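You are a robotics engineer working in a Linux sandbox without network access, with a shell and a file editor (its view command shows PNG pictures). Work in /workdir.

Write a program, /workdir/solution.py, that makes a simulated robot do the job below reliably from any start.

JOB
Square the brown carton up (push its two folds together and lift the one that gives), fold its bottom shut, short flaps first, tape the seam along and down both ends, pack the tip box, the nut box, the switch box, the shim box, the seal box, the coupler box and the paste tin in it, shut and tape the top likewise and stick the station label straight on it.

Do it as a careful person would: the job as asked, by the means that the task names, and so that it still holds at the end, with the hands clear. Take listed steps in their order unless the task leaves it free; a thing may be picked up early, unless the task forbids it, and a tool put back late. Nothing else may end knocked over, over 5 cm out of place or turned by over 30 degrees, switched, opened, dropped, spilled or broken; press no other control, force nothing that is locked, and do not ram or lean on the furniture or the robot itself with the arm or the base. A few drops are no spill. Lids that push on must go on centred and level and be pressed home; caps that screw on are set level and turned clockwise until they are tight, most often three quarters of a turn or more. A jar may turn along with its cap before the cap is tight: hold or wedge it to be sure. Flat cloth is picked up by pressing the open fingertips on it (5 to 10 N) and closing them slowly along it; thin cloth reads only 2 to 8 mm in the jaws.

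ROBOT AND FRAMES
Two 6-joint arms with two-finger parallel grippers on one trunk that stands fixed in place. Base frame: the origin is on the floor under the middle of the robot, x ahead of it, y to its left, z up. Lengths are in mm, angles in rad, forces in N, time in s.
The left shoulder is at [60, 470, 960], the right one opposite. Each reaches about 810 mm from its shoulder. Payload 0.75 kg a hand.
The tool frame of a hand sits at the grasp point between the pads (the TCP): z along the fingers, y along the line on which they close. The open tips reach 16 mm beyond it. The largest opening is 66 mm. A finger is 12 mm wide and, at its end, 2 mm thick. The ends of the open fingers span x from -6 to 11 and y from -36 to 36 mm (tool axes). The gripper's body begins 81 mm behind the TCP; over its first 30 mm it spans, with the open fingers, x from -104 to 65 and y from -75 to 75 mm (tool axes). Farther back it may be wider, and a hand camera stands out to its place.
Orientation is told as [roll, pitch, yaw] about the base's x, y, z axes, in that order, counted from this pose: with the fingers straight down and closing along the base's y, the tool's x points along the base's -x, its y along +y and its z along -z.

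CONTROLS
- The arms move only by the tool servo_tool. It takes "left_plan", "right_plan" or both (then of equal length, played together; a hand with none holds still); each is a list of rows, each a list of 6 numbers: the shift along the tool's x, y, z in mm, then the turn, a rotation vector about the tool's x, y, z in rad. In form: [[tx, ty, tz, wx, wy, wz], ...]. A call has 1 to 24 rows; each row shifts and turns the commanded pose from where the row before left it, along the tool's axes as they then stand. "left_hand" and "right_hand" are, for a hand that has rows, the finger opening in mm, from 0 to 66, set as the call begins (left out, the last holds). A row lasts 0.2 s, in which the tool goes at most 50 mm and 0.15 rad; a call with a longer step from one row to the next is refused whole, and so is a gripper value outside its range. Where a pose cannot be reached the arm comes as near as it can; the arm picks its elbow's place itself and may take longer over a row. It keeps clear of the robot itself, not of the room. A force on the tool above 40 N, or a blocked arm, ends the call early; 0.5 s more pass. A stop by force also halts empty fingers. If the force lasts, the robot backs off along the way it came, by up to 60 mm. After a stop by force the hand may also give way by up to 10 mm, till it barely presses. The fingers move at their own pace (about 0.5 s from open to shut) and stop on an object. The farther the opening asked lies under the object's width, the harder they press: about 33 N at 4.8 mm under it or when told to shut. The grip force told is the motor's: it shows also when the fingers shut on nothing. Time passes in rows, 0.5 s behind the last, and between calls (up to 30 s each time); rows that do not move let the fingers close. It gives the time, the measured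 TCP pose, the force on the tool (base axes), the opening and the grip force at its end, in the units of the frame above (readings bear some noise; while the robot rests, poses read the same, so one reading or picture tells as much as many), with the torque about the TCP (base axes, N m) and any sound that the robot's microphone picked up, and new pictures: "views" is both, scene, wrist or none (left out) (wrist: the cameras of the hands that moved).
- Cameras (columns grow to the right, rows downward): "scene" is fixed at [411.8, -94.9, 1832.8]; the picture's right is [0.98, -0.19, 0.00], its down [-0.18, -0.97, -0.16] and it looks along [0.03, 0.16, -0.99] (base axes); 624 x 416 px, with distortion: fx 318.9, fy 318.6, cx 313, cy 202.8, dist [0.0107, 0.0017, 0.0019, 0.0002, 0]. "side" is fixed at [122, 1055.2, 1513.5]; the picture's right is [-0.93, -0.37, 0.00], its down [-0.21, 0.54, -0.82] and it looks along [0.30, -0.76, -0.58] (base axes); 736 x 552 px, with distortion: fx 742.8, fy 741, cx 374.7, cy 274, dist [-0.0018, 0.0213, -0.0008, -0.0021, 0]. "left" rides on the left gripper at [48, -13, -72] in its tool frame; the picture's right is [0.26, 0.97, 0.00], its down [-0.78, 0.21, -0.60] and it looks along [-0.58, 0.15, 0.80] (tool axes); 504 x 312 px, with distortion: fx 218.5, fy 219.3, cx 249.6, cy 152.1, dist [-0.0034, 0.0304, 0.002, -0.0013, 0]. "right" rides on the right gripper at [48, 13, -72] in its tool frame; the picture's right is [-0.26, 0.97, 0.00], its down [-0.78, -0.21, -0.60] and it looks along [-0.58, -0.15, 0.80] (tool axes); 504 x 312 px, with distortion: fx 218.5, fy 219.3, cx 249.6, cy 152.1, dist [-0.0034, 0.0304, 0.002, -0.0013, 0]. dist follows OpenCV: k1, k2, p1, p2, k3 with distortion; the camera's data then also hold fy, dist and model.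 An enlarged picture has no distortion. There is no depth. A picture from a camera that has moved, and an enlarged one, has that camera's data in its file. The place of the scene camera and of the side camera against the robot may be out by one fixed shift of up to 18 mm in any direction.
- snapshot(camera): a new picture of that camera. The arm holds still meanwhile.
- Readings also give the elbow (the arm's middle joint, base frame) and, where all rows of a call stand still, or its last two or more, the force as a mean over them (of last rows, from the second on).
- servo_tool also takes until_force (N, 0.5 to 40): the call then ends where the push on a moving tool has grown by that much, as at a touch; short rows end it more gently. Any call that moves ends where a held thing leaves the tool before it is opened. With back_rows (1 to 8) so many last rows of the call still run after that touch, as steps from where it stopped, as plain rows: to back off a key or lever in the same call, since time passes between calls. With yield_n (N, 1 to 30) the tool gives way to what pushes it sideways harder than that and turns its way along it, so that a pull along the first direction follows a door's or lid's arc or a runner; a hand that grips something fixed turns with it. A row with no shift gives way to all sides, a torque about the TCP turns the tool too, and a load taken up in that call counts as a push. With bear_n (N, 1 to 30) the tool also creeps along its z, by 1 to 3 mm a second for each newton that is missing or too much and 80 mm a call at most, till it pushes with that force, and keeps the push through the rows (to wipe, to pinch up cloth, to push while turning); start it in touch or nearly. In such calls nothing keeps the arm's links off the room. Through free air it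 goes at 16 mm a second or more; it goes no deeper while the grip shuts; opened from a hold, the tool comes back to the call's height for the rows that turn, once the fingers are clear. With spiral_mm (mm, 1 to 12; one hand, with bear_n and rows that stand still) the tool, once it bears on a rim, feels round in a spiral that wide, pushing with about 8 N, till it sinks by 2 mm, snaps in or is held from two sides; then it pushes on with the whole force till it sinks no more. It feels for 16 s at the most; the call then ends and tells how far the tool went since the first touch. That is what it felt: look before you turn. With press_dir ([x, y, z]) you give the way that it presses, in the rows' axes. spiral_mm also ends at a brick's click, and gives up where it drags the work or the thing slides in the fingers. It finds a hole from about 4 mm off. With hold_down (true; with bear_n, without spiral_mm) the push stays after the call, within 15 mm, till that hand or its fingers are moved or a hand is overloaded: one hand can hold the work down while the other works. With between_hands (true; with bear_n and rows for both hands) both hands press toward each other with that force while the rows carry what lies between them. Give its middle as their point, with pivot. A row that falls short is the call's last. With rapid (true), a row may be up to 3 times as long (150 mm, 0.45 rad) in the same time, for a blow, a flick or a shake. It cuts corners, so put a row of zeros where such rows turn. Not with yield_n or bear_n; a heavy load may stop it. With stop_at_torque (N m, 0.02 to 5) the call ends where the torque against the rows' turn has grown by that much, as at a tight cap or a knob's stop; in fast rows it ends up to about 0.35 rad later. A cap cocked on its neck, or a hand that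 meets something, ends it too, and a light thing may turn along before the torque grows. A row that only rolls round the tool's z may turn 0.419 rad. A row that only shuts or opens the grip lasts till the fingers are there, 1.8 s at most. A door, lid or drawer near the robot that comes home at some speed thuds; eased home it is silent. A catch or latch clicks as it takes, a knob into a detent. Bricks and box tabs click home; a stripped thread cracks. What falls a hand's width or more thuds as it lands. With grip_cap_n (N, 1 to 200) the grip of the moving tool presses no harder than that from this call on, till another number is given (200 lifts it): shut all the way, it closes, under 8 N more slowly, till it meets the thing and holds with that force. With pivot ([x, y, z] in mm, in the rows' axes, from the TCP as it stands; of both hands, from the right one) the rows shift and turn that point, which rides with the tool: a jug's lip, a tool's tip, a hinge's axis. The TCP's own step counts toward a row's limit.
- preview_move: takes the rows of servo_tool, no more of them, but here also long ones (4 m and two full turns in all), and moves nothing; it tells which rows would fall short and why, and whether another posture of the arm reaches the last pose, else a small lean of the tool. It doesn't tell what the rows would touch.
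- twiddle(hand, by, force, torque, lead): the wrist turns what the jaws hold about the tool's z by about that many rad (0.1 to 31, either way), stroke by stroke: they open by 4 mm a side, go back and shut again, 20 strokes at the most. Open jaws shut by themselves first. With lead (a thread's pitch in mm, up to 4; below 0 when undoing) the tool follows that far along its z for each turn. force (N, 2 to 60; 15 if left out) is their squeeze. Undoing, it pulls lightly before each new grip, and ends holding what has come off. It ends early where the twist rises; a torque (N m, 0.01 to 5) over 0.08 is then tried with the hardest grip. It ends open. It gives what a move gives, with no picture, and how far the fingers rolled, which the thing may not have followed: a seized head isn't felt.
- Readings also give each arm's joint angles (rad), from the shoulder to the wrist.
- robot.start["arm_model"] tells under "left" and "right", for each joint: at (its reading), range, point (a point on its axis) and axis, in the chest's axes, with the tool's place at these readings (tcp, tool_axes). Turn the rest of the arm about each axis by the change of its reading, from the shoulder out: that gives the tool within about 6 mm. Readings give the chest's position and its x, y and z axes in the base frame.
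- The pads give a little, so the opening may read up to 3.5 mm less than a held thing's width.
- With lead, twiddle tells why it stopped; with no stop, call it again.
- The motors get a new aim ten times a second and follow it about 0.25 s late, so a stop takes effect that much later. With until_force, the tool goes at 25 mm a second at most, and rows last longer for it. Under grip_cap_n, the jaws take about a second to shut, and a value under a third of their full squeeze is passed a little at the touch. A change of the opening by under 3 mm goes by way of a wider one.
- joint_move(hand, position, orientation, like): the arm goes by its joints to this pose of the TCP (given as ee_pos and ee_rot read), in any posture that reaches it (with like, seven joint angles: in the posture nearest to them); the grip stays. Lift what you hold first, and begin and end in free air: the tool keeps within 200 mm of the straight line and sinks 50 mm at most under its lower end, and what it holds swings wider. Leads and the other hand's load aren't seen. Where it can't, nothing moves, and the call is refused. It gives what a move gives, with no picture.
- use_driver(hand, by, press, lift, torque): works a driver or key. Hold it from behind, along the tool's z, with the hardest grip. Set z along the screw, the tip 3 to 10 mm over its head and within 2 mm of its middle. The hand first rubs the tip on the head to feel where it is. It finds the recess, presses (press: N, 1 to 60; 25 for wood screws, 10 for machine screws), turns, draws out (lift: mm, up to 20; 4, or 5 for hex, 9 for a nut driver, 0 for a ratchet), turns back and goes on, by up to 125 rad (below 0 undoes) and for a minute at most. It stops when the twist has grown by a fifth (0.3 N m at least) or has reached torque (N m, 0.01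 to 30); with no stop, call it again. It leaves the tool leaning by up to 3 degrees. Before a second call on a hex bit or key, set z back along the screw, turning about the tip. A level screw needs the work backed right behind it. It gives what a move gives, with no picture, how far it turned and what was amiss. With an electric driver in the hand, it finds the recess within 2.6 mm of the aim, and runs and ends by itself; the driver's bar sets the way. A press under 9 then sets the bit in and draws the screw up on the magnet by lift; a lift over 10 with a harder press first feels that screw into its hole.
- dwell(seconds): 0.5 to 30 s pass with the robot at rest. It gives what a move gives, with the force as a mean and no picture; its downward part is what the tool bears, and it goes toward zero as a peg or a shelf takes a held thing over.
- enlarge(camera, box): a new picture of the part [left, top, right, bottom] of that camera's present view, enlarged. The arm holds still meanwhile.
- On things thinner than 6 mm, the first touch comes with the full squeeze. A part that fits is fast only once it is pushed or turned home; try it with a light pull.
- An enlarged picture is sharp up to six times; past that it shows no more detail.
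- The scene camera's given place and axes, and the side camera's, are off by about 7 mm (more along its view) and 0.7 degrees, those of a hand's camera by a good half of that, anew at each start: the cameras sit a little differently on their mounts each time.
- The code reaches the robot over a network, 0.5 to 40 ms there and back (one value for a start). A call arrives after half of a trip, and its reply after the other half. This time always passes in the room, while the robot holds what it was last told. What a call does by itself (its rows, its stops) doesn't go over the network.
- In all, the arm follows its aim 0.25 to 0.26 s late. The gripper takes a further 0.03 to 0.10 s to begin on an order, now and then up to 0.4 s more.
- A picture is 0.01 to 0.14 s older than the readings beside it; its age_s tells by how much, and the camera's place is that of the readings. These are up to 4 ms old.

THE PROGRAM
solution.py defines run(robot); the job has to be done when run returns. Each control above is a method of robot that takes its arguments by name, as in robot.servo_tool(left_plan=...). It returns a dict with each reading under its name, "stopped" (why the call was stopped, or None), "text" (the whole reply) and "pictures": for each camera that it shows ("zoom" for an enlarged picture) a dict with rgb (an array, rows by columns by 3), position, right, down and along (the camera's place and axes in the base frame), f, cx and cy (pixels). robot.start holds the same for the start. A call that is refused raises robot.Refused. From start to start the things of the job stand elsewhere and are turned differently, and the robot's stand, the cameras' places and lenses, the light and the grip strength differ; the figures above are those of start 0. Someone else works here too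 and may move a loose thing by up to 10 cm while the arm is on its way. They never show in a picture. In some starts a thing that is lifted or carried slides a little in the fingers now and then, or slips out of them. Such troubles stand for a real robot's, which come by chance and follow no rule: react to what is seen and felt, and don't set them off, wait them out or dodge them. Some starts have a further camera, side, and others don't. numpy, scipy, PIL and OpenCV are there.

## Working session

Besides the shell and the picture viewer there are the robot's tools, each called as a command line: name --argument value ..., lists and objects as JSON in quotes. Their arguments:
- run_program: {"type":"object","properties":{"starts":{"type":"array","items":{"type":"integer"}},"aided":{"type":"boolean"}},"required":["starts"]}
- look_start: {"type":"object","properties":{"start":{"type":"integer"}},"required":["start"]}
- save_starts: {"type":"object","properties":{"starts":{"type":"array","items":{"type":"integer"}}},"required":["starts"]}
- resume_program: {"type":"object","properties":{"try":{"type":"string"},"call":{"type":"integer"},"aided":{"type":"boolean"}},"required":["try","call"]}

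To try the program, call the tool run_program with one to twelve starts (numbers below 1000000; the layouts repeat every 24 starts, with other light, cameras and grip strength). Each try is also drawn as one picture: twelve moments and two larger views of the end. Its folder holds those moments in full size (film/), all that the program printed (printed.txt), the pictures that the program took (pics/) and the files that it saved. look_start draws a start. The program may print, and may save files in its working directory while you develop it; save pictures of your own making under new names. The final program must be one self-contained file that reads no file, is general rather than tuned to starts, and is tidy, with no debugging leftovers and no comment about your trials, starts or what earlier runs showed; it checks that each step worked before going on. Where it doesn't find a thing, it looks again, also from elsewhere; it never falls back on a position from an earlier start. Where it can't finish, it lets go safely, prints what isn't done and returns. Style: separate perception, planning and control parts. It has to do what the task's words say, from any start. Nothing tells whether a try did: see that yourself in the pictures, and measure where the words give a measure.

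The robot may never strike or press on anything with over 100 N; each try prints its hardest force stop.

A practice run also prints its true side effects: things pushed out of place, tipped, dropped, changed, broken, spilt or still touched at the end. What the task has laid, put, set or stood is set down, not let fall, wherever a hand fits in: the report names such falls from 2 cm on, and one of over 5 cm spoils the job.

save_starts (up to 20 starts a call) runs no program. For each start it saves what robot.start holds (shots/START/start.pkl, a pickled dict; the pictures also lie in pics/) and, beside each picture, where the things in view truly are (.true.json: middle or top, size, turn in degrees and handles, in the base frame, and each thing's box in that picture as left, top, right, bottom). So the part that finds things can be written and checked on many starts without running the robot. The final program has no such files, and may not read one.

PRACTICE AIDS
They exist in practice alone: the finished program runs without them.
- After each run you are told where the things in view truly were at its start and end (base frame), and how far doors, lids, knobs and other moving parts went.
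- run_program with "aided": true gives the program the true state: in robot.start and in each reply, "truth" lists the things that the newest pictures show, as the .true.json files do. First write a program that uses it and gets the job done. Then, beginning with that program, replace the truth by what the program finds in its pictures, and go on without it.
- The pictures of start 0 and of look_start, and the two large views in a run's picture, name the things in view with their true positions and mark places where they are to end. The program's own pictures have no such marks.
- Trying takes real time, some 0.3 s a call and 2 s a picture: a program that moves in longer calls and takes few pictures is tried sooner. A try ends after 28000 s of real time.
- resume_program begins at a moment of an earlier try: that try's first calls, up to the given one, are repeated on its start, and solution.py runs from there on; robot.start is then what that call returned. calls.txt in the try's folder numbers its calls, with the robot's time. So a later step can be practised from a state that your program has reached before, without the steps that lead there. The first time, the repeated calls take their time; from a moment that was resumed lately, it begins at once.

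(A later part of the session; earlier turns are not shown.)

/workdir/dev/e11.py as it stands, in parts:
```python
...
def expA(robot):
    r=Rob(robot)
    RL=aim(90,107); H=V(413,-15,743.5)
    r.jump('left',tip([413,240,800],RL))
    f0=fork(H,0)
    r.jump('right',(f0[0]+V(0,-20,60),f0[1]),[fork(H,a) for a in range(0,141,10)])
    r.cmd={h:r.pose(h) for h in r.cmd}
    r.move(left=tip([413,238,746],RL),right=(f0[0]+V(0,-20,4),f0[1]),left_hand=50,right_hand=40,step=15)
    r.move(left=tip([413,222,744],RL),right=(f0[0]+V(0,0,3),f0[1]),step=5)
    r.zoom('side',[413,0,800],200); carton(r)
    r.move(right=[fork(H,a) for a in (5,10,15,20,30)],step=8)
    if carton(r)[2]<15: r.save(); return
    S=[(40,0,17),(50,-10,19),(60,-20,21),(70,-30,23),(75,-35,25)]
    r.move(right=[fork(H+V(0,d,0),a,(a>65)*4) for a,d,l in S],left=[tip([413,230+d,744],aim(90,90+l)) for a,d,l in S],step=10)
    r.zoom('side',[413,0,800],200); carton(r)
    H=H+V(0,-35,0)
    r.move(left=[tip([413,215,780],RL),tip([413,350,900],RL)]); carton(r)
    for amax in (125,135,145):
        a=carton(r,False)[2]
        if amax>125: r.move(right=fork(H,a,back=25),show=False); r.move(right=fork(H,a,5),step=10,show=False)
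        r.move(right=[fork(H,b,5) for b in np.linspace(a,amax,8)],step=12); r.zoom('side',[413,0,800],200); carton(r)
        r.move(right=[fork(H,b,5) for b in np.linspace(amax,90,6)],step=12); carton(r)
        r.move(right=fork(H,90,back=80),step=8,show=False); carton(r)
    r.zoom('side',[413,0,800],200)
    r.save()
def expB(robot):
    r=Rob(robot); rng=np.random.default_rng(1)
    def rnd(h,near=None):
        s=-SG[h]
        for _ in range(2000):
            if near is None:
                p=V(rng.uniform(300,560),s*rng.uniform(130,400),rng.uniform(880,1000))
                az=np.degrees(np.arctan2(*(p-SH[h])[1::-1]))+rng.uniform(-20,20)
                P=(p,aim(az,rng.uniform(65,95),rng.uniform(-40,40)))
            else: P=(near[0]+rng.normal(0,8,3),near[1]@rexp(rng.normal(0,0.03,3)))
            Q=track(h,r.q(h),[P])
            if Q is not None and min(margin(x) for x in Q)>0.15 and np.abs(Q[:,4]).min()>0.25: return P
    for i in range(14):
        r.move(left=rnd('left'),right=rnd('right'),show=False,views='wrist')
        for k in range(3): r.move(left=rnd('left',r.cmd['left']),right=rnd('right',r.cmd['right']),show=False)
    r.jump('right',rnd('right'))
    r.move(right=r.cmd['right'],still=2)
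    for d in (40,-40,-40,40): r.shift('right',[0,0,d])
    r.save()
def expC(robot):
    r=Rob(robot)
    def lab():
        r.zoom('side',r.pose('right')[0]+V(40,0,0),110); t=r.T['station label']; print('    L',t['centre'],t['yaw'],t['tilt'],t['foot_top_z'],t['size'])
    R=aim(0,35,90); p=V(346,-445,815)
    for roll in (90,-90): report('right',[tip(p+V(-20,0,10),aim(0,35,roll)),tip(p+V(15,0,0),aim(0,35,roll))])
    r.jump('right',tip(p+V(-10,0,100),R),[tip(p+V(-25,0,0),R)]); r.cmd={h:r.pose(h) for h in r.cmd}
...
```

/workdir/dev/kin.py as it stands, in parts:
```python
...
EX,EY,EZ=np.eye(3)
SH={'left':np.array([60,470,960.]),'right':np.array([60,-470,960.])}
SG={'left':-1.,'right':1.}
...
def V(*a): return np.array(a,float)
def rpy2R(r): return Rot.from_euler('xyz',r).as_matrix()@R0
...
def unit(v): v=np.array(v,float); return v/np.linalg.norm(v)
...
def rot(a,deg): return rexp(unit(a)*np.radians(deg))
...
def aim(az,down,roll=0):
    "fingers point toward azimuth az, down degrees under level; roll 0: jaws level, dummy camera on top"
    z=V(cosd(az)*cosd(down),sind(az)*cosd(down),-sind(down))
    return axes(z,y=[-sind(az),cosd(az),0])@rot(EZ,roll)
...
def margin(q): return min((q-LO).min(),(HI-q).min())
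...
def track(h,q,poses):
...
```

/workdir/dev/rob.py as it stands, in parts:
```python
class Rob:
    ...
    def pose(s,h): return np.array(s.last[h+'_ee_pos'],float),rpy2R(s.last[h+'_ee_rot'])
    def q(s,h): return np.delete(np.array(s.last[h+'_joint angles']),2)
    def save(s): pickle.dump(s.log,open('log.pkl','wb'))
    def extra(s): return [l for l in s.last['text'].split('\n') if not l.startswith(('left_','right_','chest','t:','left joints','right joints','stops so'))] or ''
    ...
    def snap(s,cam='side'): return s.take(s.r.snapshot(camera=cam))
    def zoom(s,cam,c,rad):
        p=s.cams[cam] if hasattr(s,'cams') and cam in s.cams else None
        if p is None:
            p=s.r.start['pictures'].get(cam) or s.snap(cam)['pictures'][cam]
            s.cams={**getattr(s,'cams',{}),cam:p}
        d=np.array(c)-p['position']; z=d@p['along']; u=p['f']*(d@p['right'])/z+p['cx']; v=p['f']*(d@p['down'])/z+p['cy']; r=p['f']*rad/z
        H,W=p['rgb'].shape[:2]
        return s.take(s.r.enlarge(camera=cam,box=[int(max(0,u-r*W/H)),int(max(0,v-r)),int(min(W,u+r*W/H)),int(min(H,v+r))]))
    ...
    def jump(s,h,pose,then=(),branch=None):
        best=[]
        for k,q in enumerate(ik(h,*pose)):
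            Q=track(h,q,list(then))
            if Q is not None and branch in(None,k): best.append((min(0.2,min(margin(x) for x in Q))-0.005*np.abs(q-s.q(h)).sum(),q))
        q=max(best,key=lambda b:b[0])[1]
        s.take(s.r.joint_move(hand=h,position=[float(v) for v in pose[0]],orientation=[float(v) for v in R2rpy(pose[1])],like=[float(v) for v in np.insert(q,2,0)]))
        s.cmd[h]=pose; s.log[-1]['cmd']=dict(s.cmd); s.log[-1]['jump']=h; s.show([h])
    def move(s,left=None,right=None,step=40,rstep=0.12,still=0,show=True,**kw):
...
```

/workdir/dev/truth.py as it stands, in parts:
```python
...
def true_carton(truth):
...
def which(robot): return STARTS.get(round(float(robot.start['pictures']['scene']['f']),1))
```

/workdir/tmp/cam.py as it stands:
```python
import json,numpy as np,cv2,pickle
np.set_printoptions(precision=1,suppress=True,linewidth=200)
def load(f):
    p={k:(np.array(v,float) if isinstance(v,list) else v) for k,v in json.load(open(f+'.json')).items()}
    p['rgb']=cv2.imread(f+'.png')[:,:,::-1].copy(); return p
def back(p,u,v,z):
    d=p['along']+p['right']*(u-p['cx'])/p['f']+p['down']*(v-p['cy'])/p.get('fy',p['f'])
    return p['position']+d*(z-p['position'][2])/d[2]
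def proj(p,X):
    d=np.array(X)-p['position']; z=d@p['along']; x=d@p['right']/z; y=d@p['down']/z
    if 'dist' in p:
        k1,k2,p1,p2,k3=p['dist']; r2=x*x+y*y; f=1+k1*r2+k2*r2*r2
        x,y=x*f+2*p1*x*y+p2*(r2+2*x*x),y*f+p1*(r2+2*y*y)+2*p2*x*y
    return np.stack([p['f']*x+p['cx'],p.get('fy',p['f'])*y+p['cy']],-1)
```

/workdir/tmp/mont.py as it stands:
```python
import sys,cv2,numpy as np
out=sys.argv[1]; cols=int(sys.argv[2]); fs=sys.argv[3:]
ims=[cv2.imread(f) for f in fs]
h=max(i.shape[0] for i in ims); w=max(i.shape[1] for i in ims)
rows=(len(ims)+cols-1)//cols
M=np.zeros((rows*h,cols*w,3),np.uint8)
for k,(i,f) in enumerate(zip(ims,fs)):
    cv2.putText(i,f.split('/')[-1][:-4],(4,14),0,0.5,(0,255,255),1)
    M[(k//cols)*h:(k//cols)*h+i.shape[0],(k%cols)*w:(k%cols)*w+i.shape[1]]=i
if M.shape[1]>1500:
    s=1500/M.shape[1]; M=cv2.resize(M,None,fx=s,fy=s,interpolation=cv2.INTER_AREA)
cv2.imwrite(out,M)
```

View /workdir/tmp/a.png

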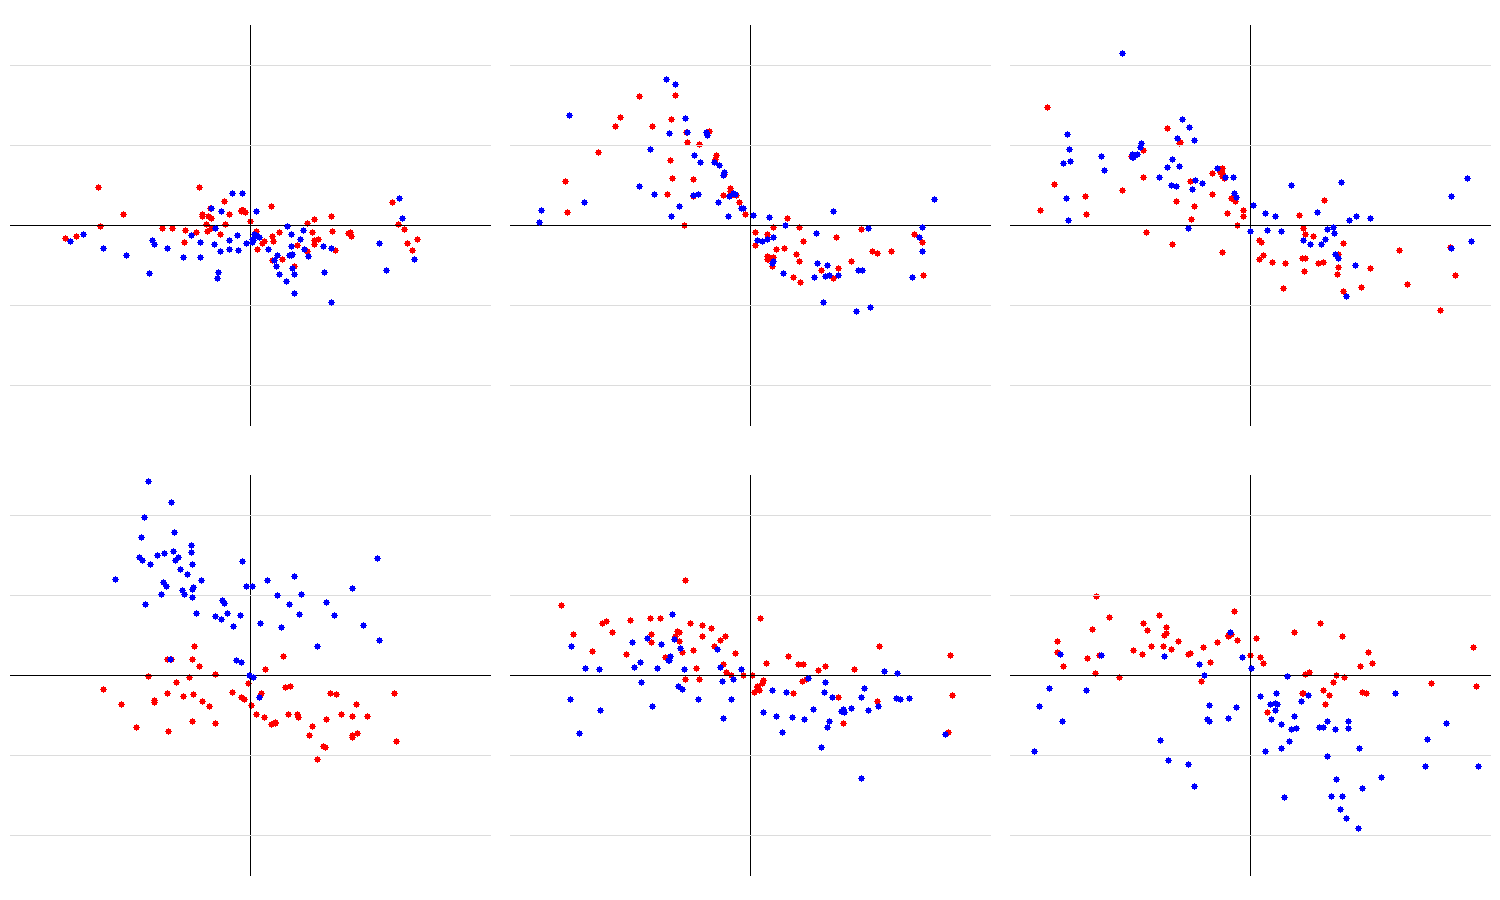

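```bash
cd /workdir && cat > tmp/ov.py <<'E'
exec(open('dev/kin.py').read()); exec(open('tmp/cam.py').read())
import glob
T=json.load(open('shots/13/pics/000_scene.true.json'))['things']+json.load(open('shots/13/pics/000_side.true.json'))['things']
fs=sorted(glob.glob('runs/016_start13/pics/0[0-3][0-9]_*.png'))[4:16]
for k,f in enumerate(fs):
    p=load(f[:-4]); im=p['rgb'][:,:,::-1].copy()
    def line(a,b):
        X=np.linspace(a,b,20); X=X[(X-p['position'])@p['along']>50]
        if len(X)>1: cv2.polylines(im,[proj(p,X).astype(np.int32)],False,(0,255,0),1)
    for t in T:
        if t['name'].endswith('box'):
            R=rot(EZ,t['yaw']); C=[V(*t['centre'])+R@(V(a,b,1)*t['size']/2) for a,b in((1,1),(1,-1),(-1,-1),(-1,1))]
            for i in range(4): line(C[i],C[i-1])
    for (x,y0,y1,z) in((136.5,-185,55,753.5),(133,55,225,751)):
        C=[V(413-x,y0,z),V(413+x,y0,z),V(413+x,y1,z),V(413-x,y1,z)]
        for i in range(4): line(C[i],C[i-1])
    cv2.imwrite(f'tmp/o_{f.split("/")[-1]}',im)
E
rm -f tmp/o_*; python3 tmp/ov.py; python3 tmp/mont.py tmp/a.png 3 tmp/o_*.png
```

```text
(no output)
```

View /workdir/tmp/a.png

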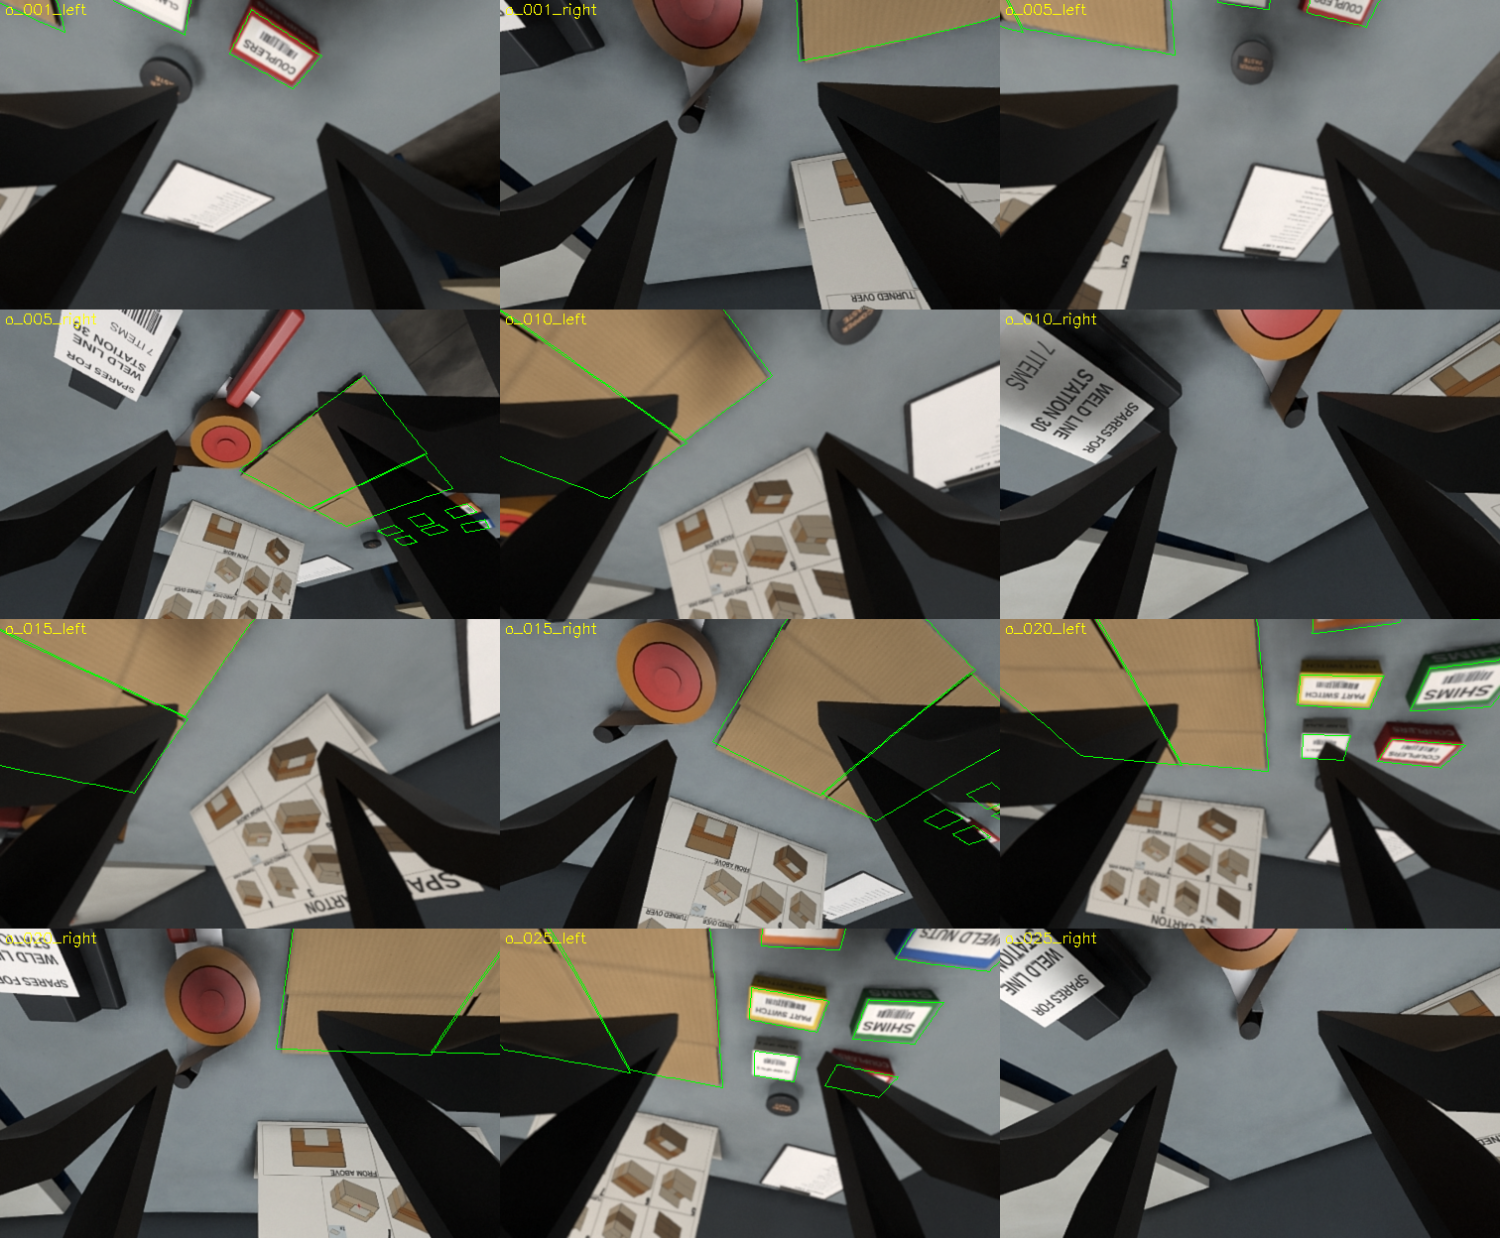

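```bash
cd /workdir && cat > tmp/ov.py <<'E'
exec(open('dev/kin.py').read()); exec(open('tmp/cam.py').read())
import glob
for n in list(range(12))+[15,16,17,18]:
  T=sum([json.load(open(f'shots/{n}/pics/000_{c}.true.json'))['things'] for c in('scene','side')],[])
  for h in('left',):
    f=f'shots/{n}/pics/000_{h}.png'
    p=load(f[:-4]); im=p['rgb'][:,:,::-1].copy()
    def line(a,b):
        X=np.linspace(a,b,20); X=X[(X-p['position'])@p['along']>50]
        if len(X)>1: cv2.polylines(im,[proj(p,X).round().astype(np.int32)],False,(0,255,0),1)
    for t in T:
        if t['name'].endswith('box'):
            R=rot(EZ,t['yaw']); C=[V(*t['centre'])+R@(V(a,b,1)*t['size']/2) for a,b in((1,1),(1,-1),(-1,-1),(-1,1))]
            for i in range(4): line(C[i],C[i-1])
    t=T[0]; R=rot(EZ,t['yaw']+90); c=V(*t['centre'][:2],0)
    for (x,y0,y1,z) in((136.5,-290,-50,753.5),(133,-50,120,751)):
        C=[c+R@v for v in[V(-x,y0,z),V(x,y0,z),V(x,y1,z),V(-x,y1,z)]]
        for i in range(4): line(C[i],C[i-1])
    cv2.imwrite(f'tmp/o_{n:02d}{h}.png',im)
E
rm -f tmp/o_*; python3 tmp/ov.py; python3 tmp/mont.py tmp/a.png 4 tmp/o_*.png
```

```text
(no output)
```

View /workdir/tmp/a.png

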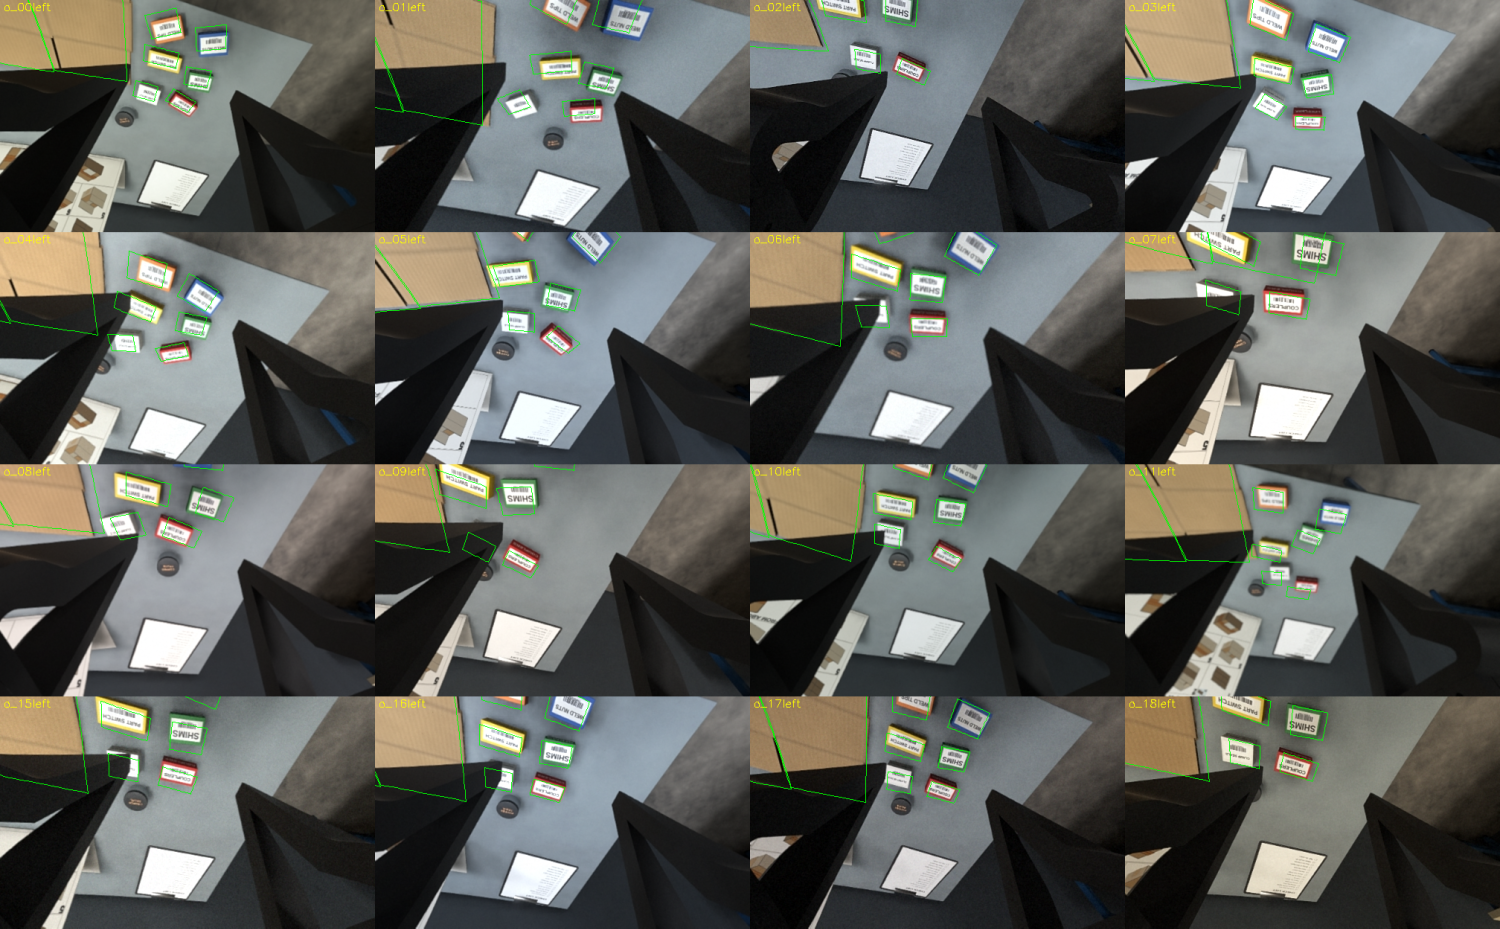

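```bash
cd /workdir && python3 - <<'E'
s=open('dev/e11.py').read()
a=s[:s.index('def expB')].replace("    r.cmd={h:r.pose(h) for h in r.cmd}\n","")
a+='''
def expB(robot):
    r=Rob(robot); rng=np.random.default_rng(1)
    C=true_carton(robot.start['truth'])[0]
    park={h:(V(300,-SG[h]*480,1000),aim(0,80)) for h in SH}
    for h in SH: r.jump(h,park[h])
    r.snap('scene'); r.zoom('scene',C,260)
    for h in SH:
        pic=robot.start['pictures'][h]; Rs=rpy2R(robot.start[h+'_ee_rot'])
        cp=Rs.T@(np.array(pic['position'])-robot.start[h+'_ee_pos']); cd=unit(Rs.T@(np.array(pic['along'])-0.4*np.array(pic['down'])))
        for i in range(26):
            for _ in range(5000):
                R=aim(SG[h]*rng.uniform(0,100),rng.uniform(15,110),rng.uniform(-120,120))
                if (R@cd)[2]>-0.6: continue
                p=C+V(rng.uniform(-80,80),-SG[h]*rng.uniform(0,180),0)-R@(cp+cd*rng.uniform(220,420))
                if p[2]<880 or p[0]<270 or p[0]>560 or (p-R[:,2]*200)[0]<200 or -SG[h]*p[1]<-60: continue
                Q=track(h,r.q(h),[(p,R)])
                if Q is not None and min(margin(x) for x in Q)>0.15 and np.abs(Q[:,4]).min()>0.12: break
            r.move(**{h:(p,R)},show=False,views='wrist',step=20,still=1)
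            if r.extra(): print(r.extra()); r.jump(h,park[h])
        r.jump(h,park[h])
    r.save()
def run(robot):
    (expA if which(robot)==12 else expB)(robot)
'''
open('dev/e12.py','w').write(a)
E
./mk e12.py
```

```text
(no output)
```

run_program --starts '[12,7,8]' --aided true

```text
start 12: the program ran to its end; ended at 10 s after 6 calls; force stops 0; side effects: spares is still touched; spares right is still touched; spares left is still touched; picture: runs/017_start12/film.png
truly, at the start (base frame, mm): brown carton middle [413.0, 105.0, 742.0], turned -90.0 degrees; tip box middle [298.0, 305.0, 756.0], turned -87.0 degrees; brown carton inside top [368.0, 105.0, 828.0], turned -90.0 degrees; nut box middle [298.0, 410.0, 758.0], turned -94.0 degrees; switch box middle [378.0, 305.0, 754.0], turned -92.0 degrees; shim box middle [378.0, 410.0, 751.0], turned -85.0 degrees; seal box middle [458.0, 305.0, 755.0], turned -88.0 degrees; coupler box middle [458.0, 410.0, 755.0], turned -93.0 degrees; paste tin middle [538.0, 330.0, 757.0], turned -90.0 degrees; station label middle [403.0, -445.0, 815.0], turned -90.0 degrees; brown carton back bottom flap middle [319.0, -65.0, 752.0], turned to 0.0 degrees (shut 90.0, open 0.0); brown carton back wall middle [413.0, -65.0, 752.0], turned to 178.0 degrees (shut 90.0, open 0.0); brown carton front bottom flap middle [319.0, 105.0, 742.0], turned to 0.0 degrees (shut 90.0, open 0.0); brown carton left bottom flap middle [323.0, 140.0, 749.0], turned to 0.0 degrees (shut 90.0, open 0.0); brown carton left wall middle [413.0, 140.0, 749.0], turned to 2.0 degrees (shut 90.0, open 0.0); brown carton left top flap middle [503.0, 140.0, 749.0], turned to 0.0 degrees (shut 90.0, open 0.0)
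truly, at the end (base frame, mm): brown carton middle [415.0, 104.0, 763.0], turned -89.0 degrees; tip box middle [298.0, 305.0, 756.0], turned -87.0 degrees; brown carton inside top [370.0, 119.0, 849.0], turned -89.0 degrees; nut box middle [298.0, 410.0, 758.0], turned -94.0 degrees; switch box middle [378.0, 305.0, 754.0], turned -92.0 degrees; shim box middle [378.0, 410.0, 751.0], turned -85.0 degrees; seal box middle [458.0, 305.0, 755.0], turned -88.0 degrees; coupler box middle [458.0, 410.0, 755.0], turned -93.0 degrees; paste tin middle [538.0, 330.0, 757.0], turned -90.0 degrees; station label middle [403.0, -445.0, 815.0], turned -90.0 degrees; brown carton right wall middle [419.0, -97.0, 803.0], turned to 2.0 degrees (shut 90.0, open 0.0); brown carton left wall middle [414.0, 140.0, 764.0], turned to 2.0 degrees (shut 90.0, open 0.0); brown carton back wall middle [418.0, -61.0, 803.0], turned to 178.0 degrees (shut 90.0, open 0.0); brown carton right bottom flap middle [329.0, -98.0, 803.0], turned to -0.0 degrees (shut 90.0, open 0.0); brown carton right top flap middle [509.0, -95.0, 803.0], turned to -0.0 degrees (shut 90.0, open 0.0); brown carton left bottom flap middle [324.0, 138.0, 764.0], turned to 0.0 degrees (shut 90.0, open 0.0)
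truly, parts that move: brown carton back bottom flap turns from 90 (shut) to 0 (open) degrees: 0 at the start, 0 to 0 on the way, 0 at the end; brown carton back wall turns from 90 (shut) to 0 (open) degrees: 178 at the start, 178 to 178 on the way, 178 at the end; brown carton front bottom flap turns from 90 (shut) to 0 (open) degrees: 0 at the start, 0 to 0 on the way, 0 at the end; brown carton left bottom flap turns from 90 (shut) to 0 (open) degrees: 0 at the start, 0 to 0 on the way, 0 at the end; brown carton left wall turns from 90 (shut) to 0 (open) degrees: 2 at the start, 2 to 2 on the way, 2 at the end; brown carton left top flap turns from 90 (shut) to 0 (open) degrees: 0 at the start, 0 to 0 on the way, 0 at the end; brown carton front top flap turns from 90 (shut) to 0 (open) degrees: 0 at the start, 0 to 0 on the way, 0 at the end; brown carton back top flap turns from 90 (shut) to 0 (open) degrees: 0 at the start, 0 to 0 on the way, 0 at the end
t=1.7 l tip [410.6 240.  797.7] err [-2.2 -0.1 -2.3] F [0.3, 0.4, 3.0] g 66.0 0.1 
t=3.6 r tip [ 407.6 -183.4  794.8] err [ -5.   -2.3 -13.6] F [7.7, 3.4, -4.0] g 66.0 0.1 
t=4.9 l tip [411.  240.2 744.3] err [-1.8  2.1 -1.7] F [0.0, -0.9, 2.3] g 50.0 0.1 
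t=4.9 r tip [ 409.3 -172.7  761.4] err [-3.7  8.   8.8] F [-7.9, -1.1, 20.2] g 38.2 0.0 
t=6.5 l tip [411.8 237.3 742.2] err [-1.  15.2 -1.8] F [-11.9, 12.1, 15.4] g 48.8 0.1 
t=6.5 r tip [ 410.  -175.   747.7] err [ -2.8 -14.   -3.7] F [-14.7, -13.5, 16.1] g 40.8 2.2 
     C [412.8  19.9 747.2] u az 89.9 el -0.1 w [100.  -0.   0.] a 2.0 bb=0 lb=0 lt=0 res 0.4
t=9.5 r tip [ 413.  -147.4  812.5] err [  0.2 -10.5 -18.6] F [5.5, 0.6, -5.4] g 40.4 1.1 
     C [416.5  21.8 783.3] u az 91.2 el -10.2 w [100.   2.   0.] a 2.0 bb=0 bt=0 lb=0 lt=0 res 0.5

start 7: the program ran to its end; ended at 200 s after 64 calls; force stops 0; side effects: none; picture: runs/017_start7/film.png
truly, at the start (base frame, mm): tip box middle [295.0, 316.0, 756.0], turned -87.0 degrees; brown carton inside top [299.0, 101.0, 828.0], turned -76.0 degrees; nut box middle [309.0, 432.0, 758.0], turned -92.0 degrees; switch box middle [391.0, 309.0, 754.0], turned -102.0 degrees; shim box middle [377.0, 441.0, 751.0], turned -86.0 degrees; seal box middle [482.0, 294.0, 755.0], turned -95.0 degrees; coupler box middle [467.0, 407.0, 755.0], turned -86.0 degrees; paste tin middle [565.0, 326.0, 757.0], turned -58.0 degrees; station label middle [365.0, -486.0, 815.0], turned -106.0 degrees; brown carton back wall middle [383.0, -53.0, 752.0], turned to 178.0 degrees (shut 90.0, open 0.0); brown carton back bottom flap middle [292.0, -76.0, 752.0], turned to 0.0 degrees (shut 90.0, open 0.0); brown carton right wall middle [392.0, -88.0, 745.0], turned to 2.0 degrees (shut 90.0, open 0.0); brown carton back top flap middle [474.0, -31.0, 752.0], turned to 0.0 degrees (shut 90.0, open 0.0); brown carton right bottom flap middle [304.0, -109.0, 745.0], turned to -0.0 degrees (shut 90.0, open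 0.0); brown carton right top flap middle [479.0, -66.0, 745.0], turned to -0.0 degrees (shut 90.0, open 0.0); brown carton front bottom flap middle [252.0, 89.0, 742.0], turned to 0.0 degrees (shut 90.0, open 0.0)
truly, at the end (base frame, mm): brown carton middle [343.0, 112.0, 742.0], turned -76.0 degrees; tip box middle [295.0, 316.0, 756.0], turned -87.0 degrees; brown carton inside top [299.0, 101.0, 828.0], turned -76.0 degrees; nut box middle [309.0, 432.0, 758.0], turned -92.0 degrees; switch box middle [391.0, 309.0, 754.0], turned -102.0 degrees; shim box middle [377.0, 441.0, 751.0], turned -86.0 degrees; seal box middle [482.0, 294.0, 755.0], turned -95.0 degrees; coupler box middle [467.0, 407.0, 755.0], turned -86.0 degrees; paste tin middle [565.0, 326.0, 757.0], turned -58.0 degrees; station label middle [365.0, -486.0, 815.0], turned -106.0 degrees; label feeder middle [390.0, -494.0, 777.0], turned -106.0 degrees; red tape gun middle [438.0, -319.0, 769.0], turned 8.0 degrees; brown carton left top flap middle [422.0, 167.0, 749.0], turned to 0.0 degrees (shut 90.0, open 0.0); brown carton left wall middle [334.0, 146.0, 749.0], turned to 2.0 degrees (shut 90.0, open 0.0); brown carton left bottom flap middle [247.0, 124.0, 749.0], turned to 0.0 degrees (shut 90.0, open 0.0); brown carton right bottom flap middle [304.0, -109.0, 745.0], turned to -0.0 degrees (shut 90.0, open 0.0)
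truly, parts that move: brown carton back wall turns from 90 (shut) to 0 (open) degrees: 178 at the start, 178 to 178 on the way, 178 at the end; brown carton back bottom flap turns from 90 (shut) to 0 (open) degrees: 0 at the start, 0 to 0 on the way, 0 at the end; brown carton right wall turns from 90 (shut) to 0 (open) degrees: 2 at the start, 2 to 2 on the way, 2 at the end; brown carton back top flap turns from 90 (shut) to 0 (open) degrees: 0 at the start, 0 to 0 on the way, 0 at the end; brown carton right bottom flap turns from 90 (shut) to 0 (open) degrees: -0 at the start, -0 to -0 on the way, -0 at the end; brown carton right top flap turns from 90 (shut) to 0 (open) degrees: -0 at the start, -0 to -0 on the way, -0 at the end; brown carton front bottom flap turns from 90 (shut) to 0 (open) degrees: 0 at the start, 0 to 0 on the way, 0 at the end; brown carton left top flap turns from 90 (shut) to 0 (open) degrees: 0 at the start, 0 to 0 on the way, 0 at the end
t=1.3 l tip [302.4 479.  980.8] err [ 0.  -1.  -3.4] F [4.8, -0.2, 2.6] g 65.9 0.0 
t=3.9 r tip [ 302.  -478.8  980.4] err [-0.5  1.2 -3.8] F [5.8, 0.8, 2.5] g 65.9 0.1 
t=104.3 l tip [303.2 478.3 981.3] err [ 0.6 -1.7 -2.9] F [5.5, -0.1, 0.0] g 65.9 0.2 
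t=199.7 r tip [ 302.  -480.1  980.6] err [-0.5 -0.1 -3.6] F [4.7, -0.3, 1.1] g 65.9 0.0

start 8: the program ran to its end; ended at 200 s after 65 calls; force stops 0; side effects: none; picture: runs/017_start8/film.png
truly, at the start (base frame, mm): brown carton middle [360.0, 100.0, 742.0], turned -81.0 degrees; tip box middle [292.0, 299.0, 756.0], turned -108.0 degrees; brown carton inside top [316.0, 94.0, 828.0], turned -81.0 degrees; nut box middle [287.0, 401.0, 758.0], turned -80.0 degrees; switch box middle [364.0, 322.0, 754.0], turned -89.0 degrees; shim box middle [359.0, 444.0, 751.0], turned -92.0 degrees; seal box middle [437.0, 293.0, 755.0], turned -64.0 degrees; coupler box middle [424.0, 398.0, 755.0], turned -98.0 degrees; paste tin middle [504.0, 402.0, 757.0], turned -80.0 degrees; station label middle [516.0, -462.0, 815.0], turned -119.0 degrees; brown carton back wall middle [386.0, -67.0, 752.0], turned to 178.0 degrees (shut 90.0, open 0.0); brown carton back bottom flap middle [293.0, -82.0, 752.0], turned to 0.0 degrees (shut 90.0, open 0.0); brown carton right bottom flap middle [302.0, -116.0, 745.0], turned to -0.0 degrees (shut 90.0, open 0.0); brown carton back top flap middle [479.0, -53.0, 752.0], turned to 0.0 degrees (shut 90.0, open 0.0); brown carton front bottom flap middle [268.0, 86.0, 742.0], turned to 0.0 degrees (shut 90.0, open 0.0); brown carton left wall middle [355.0, 135.0, 749.0], turned to 2.0 degrees (shut 90.0, open 0.0)
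truly, at the end (base frame, mm): brown carton middle [360.0, 100.0, 742.0], turned -81.0 degrees; tip box middle [292.0, 299.0, 756.0], turned -108.0 degrees; brown carton inside top [316.0, 94.0, 828.0], turned -81.0 degrees; nut box middle [287.0, 401.0, 758.0], turned -80.0 degrees; switch box middle [364.0, 322.0, 754.0], turned -89.0 degrees; shim box middle [359.0, 444.0, 751.0], turned -92.0 degrees; seal box middle [437.0, 293.0, 755.0], turned -64.0 degrees; coupler box middle [424.0, 398.0, 755.0], turned -98.0 degrees; paste tin middle [504.0, 402.0, 757.0], turned -80.0 degrees; station label middle [516.0, -462.0, 815.0], turned -119.0 degrees; label feeder middle [538.0, -475.0, 777.0], turned -119.0 degrees; red tape gun middle [457.0, -313.0, 769.0], turned -5.0 degrees; brown carton left wall middle [355.0, 135.0, 749.0], turned to 2.0 degrees (shut 90.0, open 0.0); brown carton left bottom flap middle [266.0, 122.0, 749.0], turned to 0.0 degrees (shut 90.0, open 0.0); brown carton right bottom flap middle [302.0, -116.0, 745.0], turned to -0.0 degrees (shut 90.0, open 0.0); brown carton left top flap middle [444.0, 149.0, 749.0], turned to 0.0 degrees (shut 90.0, open 0.0)
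truly, parts that move: brown carton back wall turns from 90 (shut) to 0 (open) degrees: 178 at the start, 178 to 178 on the way, 178 at the end; brown carton back bottom flap turns from 90 (shut) to 0 (open) degrees: 0 at the start, 0 to 0 on the way, 0 at the end; brown carton right bottom flap turns from 90 (shut) to 0 (open) degrees: -0 at the start, -0 to -0 on the way, -0 at the end; brown carton back top flap turns from 90 (shut) to 0 (open) degrees: 0 at the start, 0 to 0 on the way, 0 at the end; brown carton front bottom flap turns from 90 (shut) to 0 (open) degrees: 0 at the start, 0 to 0 on the way, 0 at the end; brown carton left wall turns from 90 (shut) to 0 (open) degrees: 2 at the start, 2 to 2 on the way, 2 at the end; brown carton left bottom flap turns from 90 (shut) to 0 (open) degrees: 0 at the start, 0 to 0 on the way, 0 at the end; brown carton left top flap turns from 90 (shut) to 0 (open) degrees: 0 at the start, 0 to 0 on the way, 0 at the end
t=1.2 l tip [302.1 479.7 980.8] err [-0.4 -0.3 -3.4] F [4.2, 0.5, 2.1] g 66.0 0.0 
t=3.6 r tip [ 302.2 -479.2  980.2] err [-0.2  0.8 -4. ] F [5.7, -0.3, 2.1] g 66.0 0.0 
t=108.5 l tip [301.9 479.  980.8] err [-0.6 -1.  -3.4] F [5.5, -0.7, 2.9] g 66.0 0.0 
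t=199.9 r tip [ 302.3 -479.6  980.5] err [-0.2  0.4 -3.7] F [6.5, -0.1, 2.3] g 66.0 0.1
```

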